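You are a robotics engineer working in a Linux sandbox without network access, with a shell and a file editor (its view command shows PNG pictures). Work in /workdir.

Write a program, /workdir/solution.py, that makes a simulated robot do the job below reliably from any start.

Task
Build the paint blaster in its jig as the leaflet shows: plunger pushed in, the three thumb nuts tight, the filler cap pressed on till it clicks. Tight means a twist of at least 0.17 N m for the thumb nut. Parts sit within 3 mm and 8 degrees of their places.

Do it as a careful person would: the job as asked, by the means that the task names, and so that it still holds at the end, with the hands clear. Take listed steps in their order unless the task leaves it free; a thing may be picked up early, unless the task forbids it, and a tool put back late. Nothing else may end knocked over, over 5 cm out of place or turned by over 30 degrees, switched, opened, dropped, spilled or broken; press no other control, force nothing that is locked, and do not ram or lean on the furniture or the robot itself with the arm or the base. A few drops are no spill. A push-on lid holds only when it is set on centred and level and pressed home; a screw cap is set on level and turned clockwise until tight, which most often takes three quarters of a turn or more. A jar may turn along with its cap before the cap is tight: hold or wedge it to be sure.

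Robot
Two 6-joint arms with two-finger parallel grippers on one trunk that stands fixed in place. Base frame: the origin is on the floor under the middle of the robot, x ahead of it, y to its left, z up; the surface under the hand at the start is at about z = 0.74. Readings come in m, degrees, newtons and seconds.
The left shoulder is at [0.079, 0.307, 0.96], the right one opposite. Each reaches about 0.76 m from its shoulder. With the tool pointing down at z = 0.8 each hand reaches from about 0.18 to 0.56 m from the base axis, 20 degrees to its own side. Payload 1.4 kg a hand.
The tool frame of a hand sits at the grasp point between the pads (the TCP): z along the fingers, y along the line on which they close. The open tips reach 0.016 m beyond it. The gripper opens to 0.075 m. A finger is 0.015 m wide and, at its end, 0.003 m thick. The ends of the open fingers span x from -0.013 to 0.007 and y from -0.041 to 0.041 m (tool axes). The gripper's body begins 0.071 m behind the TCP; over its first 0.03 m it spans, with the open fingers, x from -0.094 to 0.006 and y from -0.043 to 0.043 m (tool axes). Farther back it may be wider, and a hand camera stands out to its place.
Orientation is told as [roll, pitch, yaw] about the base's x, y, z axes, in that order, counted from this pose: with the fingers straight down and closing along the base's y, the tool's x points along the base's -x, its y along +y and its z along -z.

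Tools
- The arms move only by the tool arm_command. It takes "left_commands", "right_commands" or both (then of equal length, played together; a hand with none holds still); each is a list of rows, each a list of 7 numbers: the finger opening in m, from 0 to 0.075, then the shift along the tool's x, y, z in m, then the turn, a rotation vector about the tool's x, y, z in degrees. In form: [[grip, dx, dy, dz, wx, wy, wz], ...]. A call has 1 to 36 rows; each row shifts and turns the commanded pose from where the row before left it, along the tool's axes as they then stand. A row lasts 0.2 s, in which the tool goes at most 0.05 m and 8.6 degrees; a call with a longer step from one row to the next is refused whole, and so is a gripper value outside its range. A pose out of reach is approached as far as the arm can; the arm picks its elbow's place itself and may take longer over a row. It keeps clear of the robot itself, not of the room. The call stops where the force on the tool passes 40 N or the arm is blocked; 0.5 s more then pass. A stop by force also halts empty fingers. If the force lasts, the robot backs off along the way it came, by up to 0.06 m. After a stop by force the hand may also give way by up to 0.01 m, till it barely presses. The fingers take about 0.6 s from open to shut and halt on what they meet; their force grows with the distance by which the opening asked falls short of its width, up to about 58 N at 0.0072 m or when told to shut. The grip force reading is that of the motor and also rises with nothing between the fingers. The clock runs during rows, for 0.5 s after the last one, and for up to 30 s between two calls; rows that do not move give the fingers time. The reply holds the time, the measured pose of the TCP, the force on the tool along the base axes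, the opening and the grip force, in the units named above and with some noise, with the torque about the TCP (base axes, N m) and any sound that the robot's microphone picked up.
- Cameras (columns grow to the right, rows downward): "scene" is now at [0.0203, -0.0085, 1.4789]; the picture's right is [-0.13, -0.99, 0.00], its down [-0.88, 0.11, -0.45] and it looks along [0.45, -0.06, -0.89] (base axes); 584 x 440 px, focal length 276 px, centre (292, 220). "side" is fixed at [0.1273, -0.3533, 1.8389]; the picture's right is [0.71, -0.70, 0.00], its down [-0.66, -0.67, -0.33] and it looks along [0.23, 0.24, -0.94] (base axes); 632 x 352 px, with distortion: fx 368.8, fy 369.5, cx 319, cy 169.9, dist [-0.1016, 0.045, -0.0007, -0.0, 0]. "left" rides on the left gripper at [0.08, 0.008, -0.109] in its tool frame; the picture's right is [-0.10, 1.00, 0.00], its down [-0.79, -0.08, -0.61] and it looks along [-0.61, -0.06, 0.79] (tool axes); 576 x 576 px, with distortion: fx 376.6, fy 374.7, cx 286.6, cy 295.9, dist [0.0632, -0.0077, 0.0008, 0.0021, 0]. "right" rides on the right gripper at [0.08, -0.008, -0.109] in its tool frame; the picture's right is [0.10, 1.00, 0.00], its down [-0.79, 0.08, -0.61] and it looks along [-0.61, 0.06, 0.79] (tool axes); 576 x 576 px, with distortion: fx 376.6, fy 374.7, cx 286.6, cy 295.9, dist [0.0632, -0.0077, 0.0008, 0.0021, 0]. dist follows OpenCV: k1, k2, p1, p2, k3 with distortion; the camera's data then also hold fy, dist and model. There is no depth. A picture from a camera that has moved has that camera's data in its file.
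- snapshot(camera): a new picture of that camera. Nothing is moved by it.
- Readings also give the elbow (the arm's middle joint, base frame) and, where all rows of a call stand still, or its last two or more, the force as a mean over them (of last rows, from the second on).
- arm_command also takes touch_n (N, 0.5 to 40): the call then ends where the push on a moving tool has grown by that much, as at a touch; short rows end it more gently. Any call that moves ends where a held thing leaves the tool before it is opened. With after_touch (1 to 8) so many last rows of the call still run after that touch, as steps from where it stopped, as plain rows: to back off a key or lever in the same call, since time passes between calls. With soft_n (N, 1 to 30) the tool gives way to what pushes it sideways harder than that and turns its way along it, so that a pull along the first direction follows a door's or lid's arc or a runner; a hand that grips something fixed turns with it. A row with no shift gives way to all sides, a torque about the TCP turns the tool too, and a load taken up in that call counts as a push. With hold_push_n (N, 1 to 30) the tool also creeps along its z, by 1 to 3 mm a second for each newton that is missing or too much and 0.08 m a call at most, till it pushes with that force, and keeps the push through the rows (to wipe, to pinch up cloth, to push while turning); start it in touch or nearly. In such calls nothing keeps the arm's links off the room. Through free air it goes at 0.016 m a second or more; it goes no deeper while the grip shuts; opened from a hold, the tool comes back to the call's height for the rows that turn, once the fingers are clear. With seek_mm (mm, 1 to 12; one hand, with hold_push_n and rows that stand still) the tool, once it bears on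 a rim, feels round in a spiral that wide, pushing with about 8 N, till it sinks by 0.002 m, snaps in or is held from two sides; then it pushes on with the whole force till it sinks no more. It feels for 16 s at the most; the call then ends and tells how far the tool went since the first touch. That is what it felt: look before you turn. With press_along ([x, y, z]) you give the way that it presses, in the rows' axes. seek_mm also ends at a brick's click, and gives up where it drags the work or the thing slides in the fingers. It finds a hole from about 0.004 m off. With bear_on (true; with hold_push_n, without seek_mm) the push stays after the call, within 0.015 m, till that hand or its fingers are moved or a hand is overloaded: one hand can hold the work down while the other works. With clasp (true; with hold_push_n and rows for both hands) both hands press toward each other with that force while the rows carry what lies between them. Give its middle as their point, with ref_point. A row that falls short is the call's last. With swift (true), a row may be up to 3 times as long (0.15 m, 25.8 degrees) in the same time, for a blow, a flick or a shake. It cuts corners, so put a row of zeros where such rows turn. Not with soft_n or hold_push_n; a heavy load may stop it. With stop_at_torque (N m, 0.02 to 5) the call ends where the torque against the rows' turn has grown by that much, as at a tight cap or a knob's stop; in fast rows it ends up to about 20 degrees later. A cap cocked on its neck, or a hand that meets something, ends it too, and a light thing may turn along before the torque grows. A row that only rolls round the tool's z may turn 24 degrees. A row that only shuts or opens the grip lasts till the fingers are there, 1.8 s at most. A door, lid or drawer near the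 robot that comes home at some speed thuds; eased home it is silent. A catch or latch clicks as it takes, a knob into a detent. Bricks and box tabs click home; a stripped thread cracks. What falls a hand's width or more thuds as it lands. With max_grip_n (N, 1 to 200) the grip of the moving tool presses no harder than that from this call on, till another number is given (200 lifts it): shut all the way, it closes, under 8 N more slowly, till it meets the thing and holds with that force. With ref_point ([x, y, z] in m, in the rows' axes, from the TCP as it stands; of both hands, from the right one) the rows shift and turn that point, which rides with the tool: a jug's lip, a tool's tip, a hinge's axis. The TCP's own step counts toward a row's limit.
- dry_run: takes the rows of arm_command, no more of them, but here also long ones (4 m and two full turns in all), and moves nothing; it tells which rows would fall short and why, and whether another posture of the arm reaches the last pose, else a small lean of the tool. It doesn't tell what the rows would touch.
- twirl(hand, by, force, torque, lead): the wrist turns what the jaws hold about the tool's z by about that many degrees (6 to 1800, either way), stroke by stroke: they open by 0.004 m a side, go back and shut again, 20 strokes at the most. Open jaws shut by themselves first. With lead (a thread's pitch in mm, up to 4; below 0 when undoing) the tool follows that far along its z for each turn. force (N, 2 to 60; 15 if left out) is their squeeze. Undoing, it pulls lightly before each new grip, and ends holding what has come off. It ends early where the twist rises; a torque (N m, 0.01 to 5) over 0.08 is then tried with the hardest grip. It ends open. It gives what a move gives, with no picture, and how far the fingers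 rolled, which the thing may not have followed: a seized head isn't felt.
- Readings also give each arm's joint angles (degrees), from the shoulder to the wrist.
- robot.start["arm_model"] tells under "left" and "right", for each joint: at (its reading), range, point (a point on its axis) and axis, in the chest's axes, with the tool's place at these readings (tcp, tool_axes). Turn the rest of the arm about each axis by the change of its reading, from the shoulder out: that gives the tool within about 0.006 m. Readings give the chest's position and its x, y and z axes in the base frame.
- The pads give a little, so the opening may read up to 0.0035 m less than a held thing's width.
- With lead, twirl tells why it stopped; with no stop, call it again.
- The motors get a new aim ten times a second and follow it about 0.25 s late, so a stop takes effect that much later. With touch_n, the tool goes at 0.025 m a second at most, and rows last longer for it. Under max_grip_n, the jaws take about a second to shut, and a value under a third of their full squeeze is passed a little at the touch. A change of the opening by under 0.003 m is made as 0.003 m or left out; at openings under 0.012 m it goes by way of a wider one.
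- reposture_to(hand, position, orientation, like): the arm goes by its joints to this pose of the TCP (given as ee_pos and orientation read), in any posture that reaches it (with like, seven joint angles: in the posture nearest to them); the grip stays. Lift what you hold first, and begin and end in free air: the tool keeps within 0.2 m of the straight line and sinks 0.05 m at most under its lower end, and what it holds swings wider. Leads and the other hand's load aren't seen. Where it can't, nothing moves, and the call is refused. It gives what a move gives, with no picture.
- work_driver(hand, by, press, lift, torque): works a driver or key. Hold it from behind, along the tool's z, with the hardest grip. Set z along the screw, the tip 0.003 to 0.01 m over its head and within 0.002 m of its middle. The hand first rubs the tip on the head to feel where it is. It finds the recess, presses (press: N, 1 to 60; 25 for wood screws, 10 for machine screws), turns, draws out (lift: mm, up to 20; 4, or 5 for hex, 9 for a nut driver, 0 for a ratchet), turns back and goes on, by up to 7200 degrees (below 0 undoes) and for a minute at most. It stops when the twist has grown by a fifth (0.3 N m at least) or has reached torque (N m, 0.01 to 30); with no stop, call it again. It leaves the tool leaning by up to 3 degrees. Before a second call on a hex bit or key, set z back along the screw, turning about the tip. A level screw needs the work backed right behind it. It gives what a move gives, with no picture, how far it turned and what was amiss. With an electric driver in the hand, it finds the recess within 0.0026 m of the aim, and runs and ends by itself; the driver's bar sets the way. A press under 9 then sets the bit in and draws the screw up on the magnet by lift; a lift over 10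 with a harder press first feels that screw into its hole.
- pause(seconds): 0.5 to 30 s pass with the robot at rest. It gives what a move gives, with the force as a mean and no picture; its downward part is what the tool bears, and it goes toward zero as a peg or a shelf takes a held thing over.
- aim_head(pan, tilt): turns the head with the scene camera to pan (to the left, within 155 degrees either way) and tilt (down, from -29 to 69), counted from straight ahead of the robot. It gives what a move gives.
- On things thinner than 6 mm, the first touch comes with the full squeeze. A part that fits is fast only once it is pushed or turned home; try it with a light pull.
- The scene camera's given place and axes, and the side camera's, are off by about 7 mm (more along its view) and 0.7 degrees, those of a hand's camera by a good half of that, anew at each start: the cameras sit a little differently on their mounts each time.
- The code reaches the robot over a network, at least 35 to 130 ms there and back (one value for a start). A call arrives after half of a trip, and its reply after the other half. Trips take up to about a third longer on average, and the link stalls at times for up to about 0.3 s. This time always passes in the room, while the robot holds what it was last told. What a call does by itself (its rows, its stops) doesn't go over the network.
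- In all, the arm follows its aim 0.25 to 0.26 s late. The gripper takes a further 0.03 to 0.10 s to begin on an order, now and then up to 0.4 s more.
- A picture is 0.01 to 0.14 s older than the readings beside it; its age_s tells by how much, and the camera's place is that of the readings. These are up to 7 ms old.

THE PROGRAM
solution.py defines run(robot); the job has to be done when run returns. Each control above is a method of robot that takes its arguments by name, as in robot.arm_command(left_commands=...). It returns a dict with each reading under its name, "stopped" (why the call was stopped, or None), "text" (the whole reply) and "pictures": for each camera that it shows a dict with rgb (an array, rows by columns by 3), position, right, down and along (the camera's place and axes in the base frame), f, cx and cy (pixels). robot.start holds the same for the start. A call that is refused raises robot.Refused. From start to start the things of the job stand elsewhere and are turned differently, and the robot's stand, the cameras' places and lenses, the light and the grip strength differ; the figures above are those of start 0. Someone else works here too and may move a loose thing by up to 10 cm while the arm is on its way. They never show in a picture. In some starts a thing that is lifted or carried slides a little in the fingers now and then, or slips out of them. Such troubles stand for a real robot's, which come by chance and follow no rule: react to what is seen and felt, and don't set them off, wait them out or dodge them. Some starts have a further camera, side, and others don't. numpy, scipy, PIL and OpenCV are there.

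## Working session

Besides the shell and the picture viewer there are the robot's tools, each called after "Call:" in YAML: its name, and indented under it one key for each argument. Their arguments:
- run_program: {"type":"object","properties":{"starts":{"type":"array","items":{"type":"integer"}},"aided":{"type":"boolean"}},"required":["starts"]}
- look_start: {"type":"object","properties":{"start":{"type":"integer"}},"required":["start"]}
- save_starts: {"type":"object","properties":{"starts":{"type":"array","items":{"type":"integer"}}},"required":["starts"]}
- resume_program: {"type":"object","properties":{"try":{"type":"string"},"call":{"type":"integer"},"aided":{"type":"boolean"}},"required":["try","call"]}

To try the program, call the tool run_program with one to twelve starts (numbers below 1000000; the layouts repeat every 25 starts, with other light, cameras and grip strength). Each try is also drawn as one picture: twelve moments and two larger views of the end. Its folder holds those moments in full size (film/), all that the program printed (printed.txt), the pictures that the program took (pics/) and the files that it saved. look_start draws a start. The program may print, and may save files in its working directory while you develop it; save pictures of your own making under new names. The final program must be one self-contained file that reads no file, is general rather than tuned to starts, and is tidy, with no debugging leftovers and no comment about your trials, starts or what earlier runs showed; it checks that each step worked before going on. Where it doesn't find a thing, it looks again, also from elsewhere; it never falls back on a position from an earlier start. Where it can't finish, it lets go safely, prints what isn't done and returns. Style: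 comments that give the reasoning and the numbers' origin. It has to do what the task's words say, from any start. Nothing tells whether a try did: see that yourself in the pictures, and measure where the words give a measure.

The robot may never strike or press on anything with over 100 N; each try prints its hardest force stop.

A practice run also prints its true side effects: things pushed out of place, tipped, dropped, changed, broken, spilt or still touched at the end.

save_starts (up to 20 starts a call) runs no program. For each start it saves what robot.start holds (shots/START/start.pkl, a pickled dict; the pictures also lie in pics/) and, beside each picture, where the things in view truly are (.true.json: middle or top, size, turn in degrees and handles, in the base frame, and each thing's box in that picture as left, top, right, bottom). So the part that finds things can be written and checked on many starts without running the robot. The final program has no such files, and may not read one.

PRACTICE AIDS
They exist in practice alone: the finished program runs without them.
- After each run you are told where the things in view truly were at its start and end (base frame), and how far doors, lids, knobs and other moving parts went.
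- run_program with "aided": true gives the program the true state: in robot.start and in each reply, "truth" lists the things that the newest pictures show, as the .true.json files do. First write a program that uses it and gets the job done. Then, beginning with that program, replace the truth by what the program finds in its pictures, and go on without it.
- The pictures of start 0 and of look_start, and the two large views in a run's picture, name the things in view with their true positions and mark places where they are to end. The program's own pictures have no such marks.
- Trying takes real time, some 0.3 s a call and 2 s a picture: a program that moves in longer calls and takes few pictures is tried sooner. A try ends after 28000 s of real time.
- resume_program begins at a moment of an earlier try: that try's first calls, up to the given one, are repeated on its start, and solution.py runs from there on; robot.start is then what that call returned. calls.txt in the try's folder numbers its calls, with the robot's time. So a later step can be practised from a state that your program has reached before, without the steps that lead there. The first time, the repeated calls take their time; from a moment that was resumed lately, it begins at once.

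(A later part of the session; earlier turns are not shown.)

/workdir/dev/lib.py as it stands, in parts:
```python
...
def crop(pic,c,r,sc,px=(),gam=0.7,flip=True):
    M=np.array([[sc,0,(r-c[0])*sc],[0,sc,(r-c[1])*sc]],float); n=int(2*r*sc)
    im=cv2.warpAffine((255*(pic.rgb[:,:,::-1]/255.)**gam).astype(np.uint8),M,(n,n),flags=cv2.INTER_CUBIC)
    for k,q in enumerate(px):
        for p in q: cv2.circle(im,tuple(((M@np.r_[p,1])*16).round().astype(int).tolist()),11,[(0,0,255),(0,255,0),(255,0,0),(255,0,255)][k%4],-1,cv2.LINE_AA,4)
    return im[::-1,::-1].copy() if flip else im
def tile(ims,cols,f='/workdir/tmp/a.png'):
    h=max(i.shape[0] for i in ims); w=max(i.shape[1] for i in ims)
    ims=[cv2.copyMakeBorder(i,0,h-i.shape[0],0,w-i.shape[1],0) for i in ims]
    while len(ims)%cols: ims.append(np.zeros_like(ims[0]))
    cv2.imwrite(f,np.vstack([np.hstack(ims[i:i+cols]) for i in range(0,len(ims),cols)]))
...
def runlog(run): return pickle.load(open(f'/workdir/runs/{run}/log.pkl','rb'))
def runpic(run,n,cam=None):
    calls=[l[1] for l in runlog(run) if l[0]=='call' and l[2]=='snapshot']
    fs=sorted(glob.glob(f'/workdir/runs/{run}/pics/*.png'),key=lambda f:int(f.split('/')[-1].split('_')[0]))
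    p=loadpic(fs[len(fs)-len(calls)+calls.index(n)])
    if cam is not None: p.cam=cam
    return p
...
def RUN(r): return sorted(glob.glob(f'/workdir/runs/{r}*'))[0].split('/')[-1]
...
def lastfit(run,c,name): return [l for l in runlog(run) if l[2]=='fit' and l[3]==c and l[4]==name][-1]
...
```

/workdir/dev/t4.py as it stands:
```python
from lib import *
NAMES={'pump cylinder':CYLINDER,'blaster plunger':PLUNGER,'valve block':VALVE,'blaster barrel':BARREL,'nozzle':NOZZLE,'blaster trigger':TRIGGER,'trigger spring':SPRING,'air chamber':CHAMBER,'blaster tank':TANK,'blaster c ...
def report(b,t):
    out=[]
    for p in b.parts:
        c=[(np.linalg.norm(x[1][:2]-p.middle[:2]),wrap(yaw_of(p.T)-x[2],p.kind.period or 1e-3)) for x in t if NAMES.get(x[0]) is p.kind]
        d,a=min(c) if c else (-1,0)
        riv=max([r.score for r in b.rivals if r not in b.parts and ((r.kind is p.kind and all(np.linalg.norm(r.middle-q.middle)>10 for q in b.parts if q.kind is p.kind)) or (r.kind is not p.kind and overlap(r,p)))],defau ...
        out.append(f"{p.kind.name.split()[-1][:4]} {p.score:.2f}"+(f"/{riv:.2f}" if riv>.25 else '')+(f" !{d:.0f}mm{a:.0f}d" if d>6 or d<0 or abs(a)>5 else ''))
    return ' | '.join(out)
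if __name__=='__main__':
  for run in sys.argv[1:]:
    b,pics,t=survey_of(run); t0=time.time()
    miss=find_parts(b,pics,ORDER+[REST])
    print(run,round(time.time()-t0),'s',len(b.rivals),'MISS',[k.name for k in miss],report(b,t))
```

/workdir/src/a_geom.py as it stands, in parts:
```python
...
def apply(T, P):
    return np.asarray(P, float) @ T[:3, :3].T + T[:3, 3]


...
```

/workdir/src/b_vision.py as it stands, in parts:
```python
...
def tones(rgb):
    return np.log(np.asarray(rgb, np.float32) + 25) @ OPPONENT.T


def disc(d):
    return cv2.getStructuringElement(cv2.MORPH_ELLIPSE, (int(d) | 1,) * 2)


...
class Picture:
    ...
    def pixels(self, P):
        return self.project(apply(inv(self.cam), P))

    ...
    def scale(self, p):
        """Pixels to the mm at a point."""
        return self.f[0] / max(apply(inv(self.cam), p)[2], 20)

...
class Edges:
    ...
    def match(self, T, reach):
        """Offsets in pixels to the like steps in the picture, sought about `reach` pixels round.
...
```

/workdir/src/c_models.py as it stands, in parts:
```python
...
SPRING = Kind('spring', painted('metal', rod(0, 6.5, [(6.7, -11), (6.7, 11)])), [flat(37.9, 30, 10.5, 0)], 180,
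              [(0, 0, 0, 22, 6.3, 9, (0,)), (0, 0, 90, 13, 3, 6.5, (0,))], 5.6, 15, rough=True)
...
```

View /workdir/tmp/a.png

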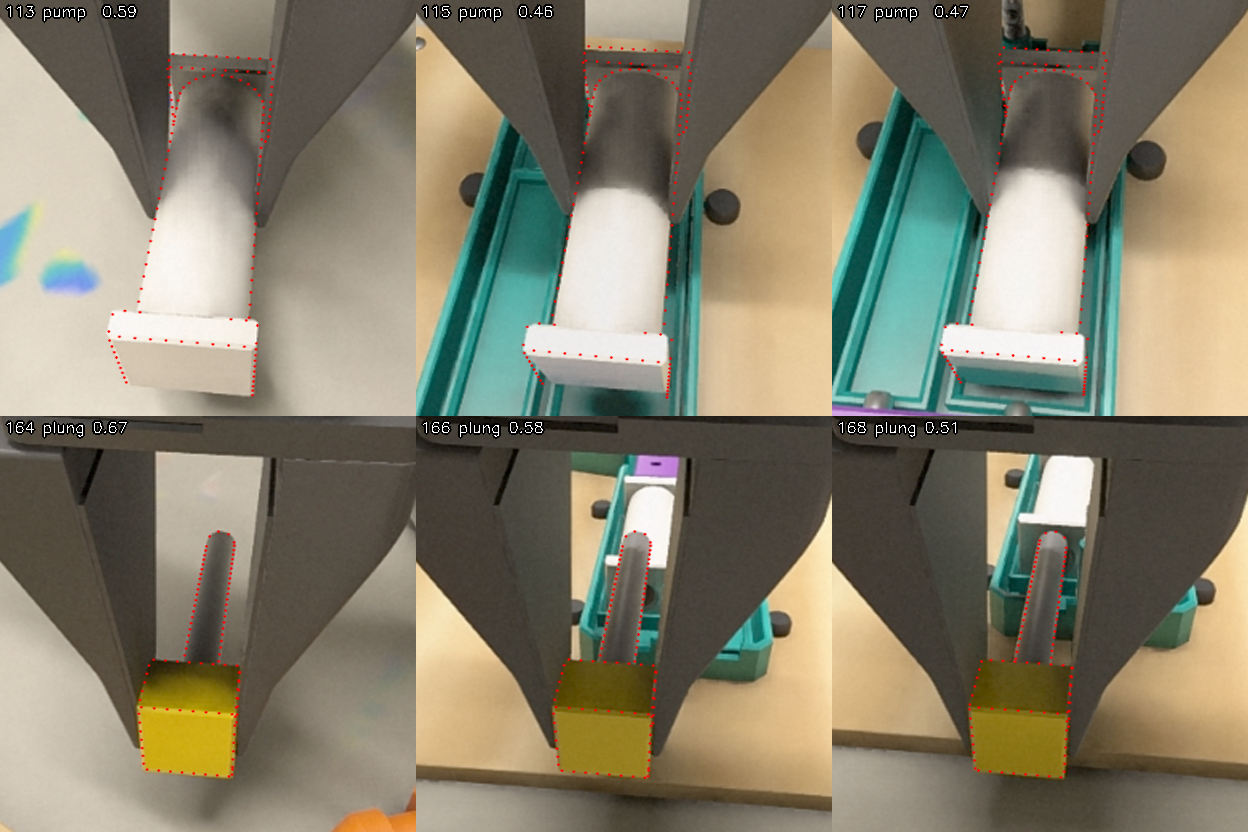

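```bash
cd /workdir; cp -r src bak/src_c8a; cd dev; cat cmp.py; ./R <<'E'
from lib import *
def layer(v):
    def f(self,blur,pitch=0):
        image=self.rgb.astype(np.float32)
        if pitch:
            if v==0: grey=np.log(cv2.GaussianBlur(image.mean(2),(0,0),0.6)+25); a,b=0.06,0.1
            if v==1: grey=np.log(cv2.GaussianBlur(image[...,0],(0,0),0.6)+120); a,b=0.05,0.07
            if v==2: grey=np.log(cv2.GaussianBlur(image[...,0],(0,0),0.6)+250); a,b=0.035,0.05
            lines=np.maximum(*(cv2.morphologyEx(grey,op,disc(pitch*0.8+2)) for op in (cv2.MORPH_TOPHAT,cv2.MORPH_BLACKHAT)))
            lines=cv2.morphologyEx(np.clip((lines-a)/b,0,1),cv2.MORPH_CLOSE,disc(pitch*1.2))
            image=np.dstack([60+100*cv2.morphologyEx(lines,cv2.MORPH_OPEN,disc(pitch*1.6))]*3)
        return cv2.GaussianBlur(image,(0,0),blur)
    return f
rows=[[] for _ in range(4)]
for r,k in (('107',2),('107',3),('107',-1),('124',0),('124',3),('124',-1),('114',3),('114',-1),('101',-1),('100',-1),('108',0)):
    run=RUN('025_start'+r)
    cs=[l[1] for l in runlog(run) if l[2]=='say' and (l[3].startswith('take spring') or l[3].startswith('RESULT spring'))]
    allc=sorted({l[3] for l in runlog(run) if l[2]=='fit' and l[4]=='spring' and cs[0]<=l[3]<=cs[-1]})
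    res=[l[1] for l in runlog(run) if l[2]=='say' and l[3].startswith('RESULT spring')]
    c=res[0] if k==-1 else allc[k+1 if k else 0]
    f=lastfit(run,c,'spring'); pic=runpic(run,c,f[5]); m=apply(f[7],SPRING.shape.middle); px=pic.pixels(m); pitch=max(2,round(3.4*pic.scale(m)))
    rows[0].append(crop(pic,px,60,1.2))
    for v in range(3):
        q=runpic(run,c); q.rgb=np.clip((layer(v)(pic,0.6,pitch)-60)*2.5,0,255).astype(np.uint8); rows[v+1].append(crop(q,px,60,1.2,gam=1))
tile(sum(rows,[]),len(rows[0]))
E
```

```text
"""cmp.py run [regex]: fitted against true poses (program's world taken to the true one by the jig)"""
from t4 import *
import re
OFF={VALVE:(-2.4,0),TRIGGER:(-1,9.5),TANK:(0,5.2),COVER:(-103.5,5)}
MIDZ={CYLINDER:14,PLUNGER:11,VALVE:12.5,BARREL:8,NOZZLE:9,TRIGGER:6,SPRING:6.5,CHAMBER:13,TANK:21,COVER:13,CAP:6,NUT:5.3,REST:5}
def rows(run):
    L=runlog(run); K={k.name:k for k in ORDER+[REST]}; T={l[1]:l[4]['truth'] for l in L if l[0]=='call' and l[4].get('truth')}
    jig=[l for l in L if l[2]=='state'][0][4]['jig']; S=[x for t in T.values() for x in t if 'shell' in x['name']][0]['centre']
    M=jig@inv(flat(S[0]*1000,S[1]*1000,748,-90)@shift(-103.5,5,0)); last={}
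    for l in L:
        if l[2]=='fit' and l[4]!='jig' and l[1]==l[3]: last[l[3],l[4]]=l
    for (c,n),l in last.items():
        k=K[n]; o=OFF.get(k,(0,0)); p=apply(l[7],(-o[0],-o[1],MIDZ[k]))
        xs=[x for x in T.get(c,[]) if NAMES.get(x['name']) is k]
        if not xs: continue
        x=min(xs,key=lambda x:np.linalg.norm(apply(M,np.array(x['centre'])*1000)-p)); q=apply(M,np.array(x['centre'])*1000)
        yield c,n,l[8],apply(inv(jig),q),(p-q)@jig[:3,:3],wrap(yaw_of(l[7])-x['yaw']-yaw_of(M),k.period or 1e-3),tilt_of(l[7]),x['tilt']
if __name__=='__main__':
    for r in rows(RUN(sys.argv[1])):
        if re.search(sys.argv[2] if len(sys.argv)>2 else '',r[1]): print(r[0],r[1][-7:],f'{r[2]:.2f}',r[3].round(),'err',r[4].round(1),f'yaw {r[5]:.1f} tilt {r[6]:.1f}/{r[7]}')
```

View /workdir/tmp/a.png

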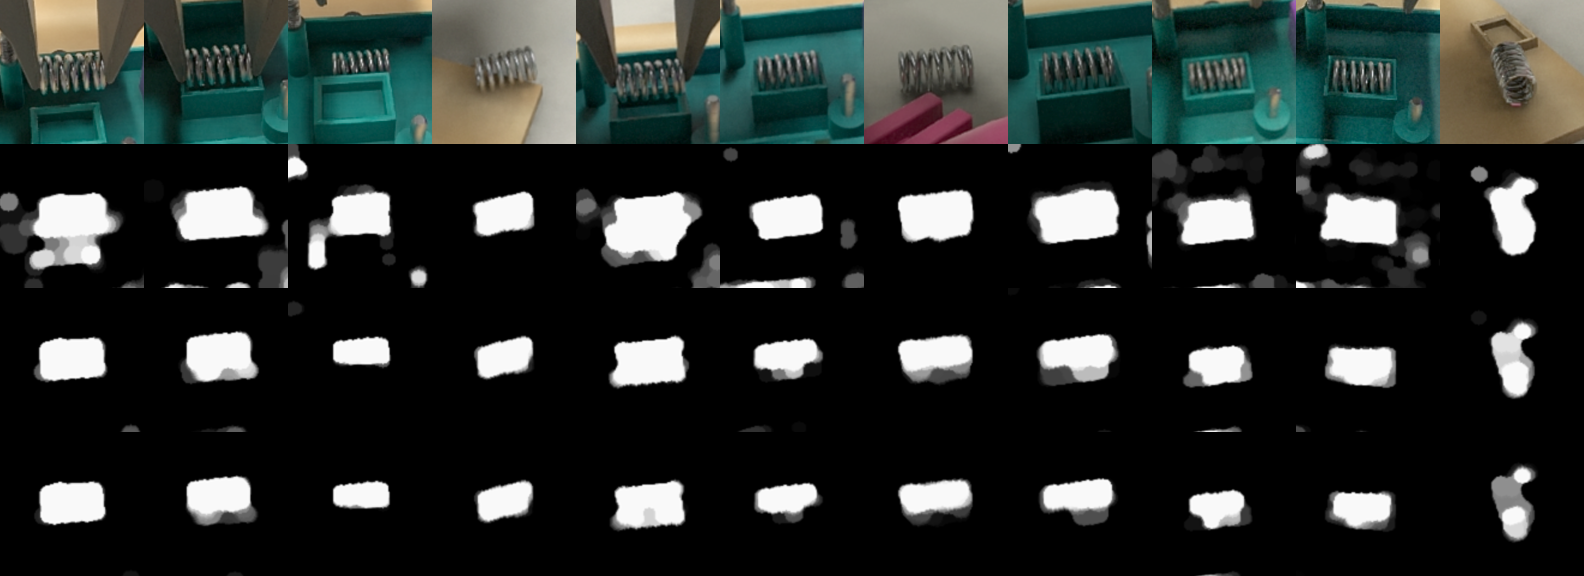

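```bash
cd /workdir/dev; ./R <<'E'
from lib import *
def layer(v):
    def f(self,blur,pitch=0):
        image=self.rgb.astype(np.float32)
        if pitch:
            t=tones(cv2.GaussianBlur(image,(0,0),0.6)); grey=np.log(cv2.GaussianBlur(image.mean(2),(0,0),0.6)+25); a,b=0.06,0.1
            lines=np.maximum(*(cv2.morphologyEx(grey,op,disc(pitch*0.8+2)) for op in (cv2.MORPH_TOPHAT,cv2.MORPH_BLACKHAT)))
            lines=lines*(t[...,1]>(-0.15,-0.25,-0.35)[v])
            lines=cv2.morphologyEx(np.clip((lines-a)/b,0,1),cv2.MORPH_CLOSE,disc(pitch*1.2))
            image=np.dstack([60+100*cv2.morphologyEx(lines,cv2.MORPH_OPEN,disc(pitch*1.6))]*3)
        return cv2.GaussianBlur(image,(0,0),blur)
    return f
rows=[[] for _ in range(4)]
for r,k in (('107',2),('107',3),('107',-1),('124',0),('124',3),('124',-1),('114',3),('114',-1),('101',-1),('100',-1),('108',0)):
    run=RUN('025_start'+r)
    cs=[l[1] for l in runlog(run) if l[2]=='say' and (l[3].startswith('take spring') or l[3].startswith('RESULT spring'))]
    allc=sorted({l[3] for l in runlog(run) if l[2]=='fit' and l[4]=='spring' and cs[0]<=l[3]<=cs[-1]})
    res=[l[1] for l in runlog(run) if l[2]=='say' and l[3].startswith('RESULT spring')]
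    c=res[0] if k==-1 else allc[k+1 if k else 0]
    f=lastfit(run,c,'spring'); pic=runpic(run,c,f[5]); m=apply(f[7],SPRING.shape.middle); px=pic.pixels(m); pitch=max(2,round(3.4*pic.scale(m)))
    rows[0].append(crop(pic,px,60,1.2))
    for v in range(3):
        q=runpic(run,c); q.rgb=np.clip((layer(v)(pic,0.6,pitch)-60)*2.5,0,255).astype(np.uint8); rows[v+1].append(crop(q,px,60,1.2,gam=1))
tile(sum(rows,[]),len(rows[0]))
import re
R={}
for run in sorted(glob.glob('/workdir/runs/025*')):
    for l in runlog(run.split('/')[-1]):
        if l[2]=='say' and l[3].startswith('RESULT'):
            m=re.match(r'RESULT (\D+) ([\d.]+)',l[3]); R.setdefault(m[1],[]).append(m[2][1:])
for k,v in R.items(): print(k,*v)
E
```

```text
air chamber .45 .35 .28 .35 .40 .36 .34 .21
valve block .56 .42 .44 .57 .57 .53 .56 .51
pump cylinder .34 .35 .38 .45 .38 .47 .37 .36
plunger .52 .37 .51 .63 .43 .53 .49 .43
nozzle .60 .65 .57 .61 .60 .65
barrel .50 .26 .47 .48 .51 .16 .41 .55
spring .29 .39 .48 .48 .37 .33 .51 .64
trigger .72 .77 .74 .74
tank .45 .40 .57 .47
cover .56 .53 .52 .53
```

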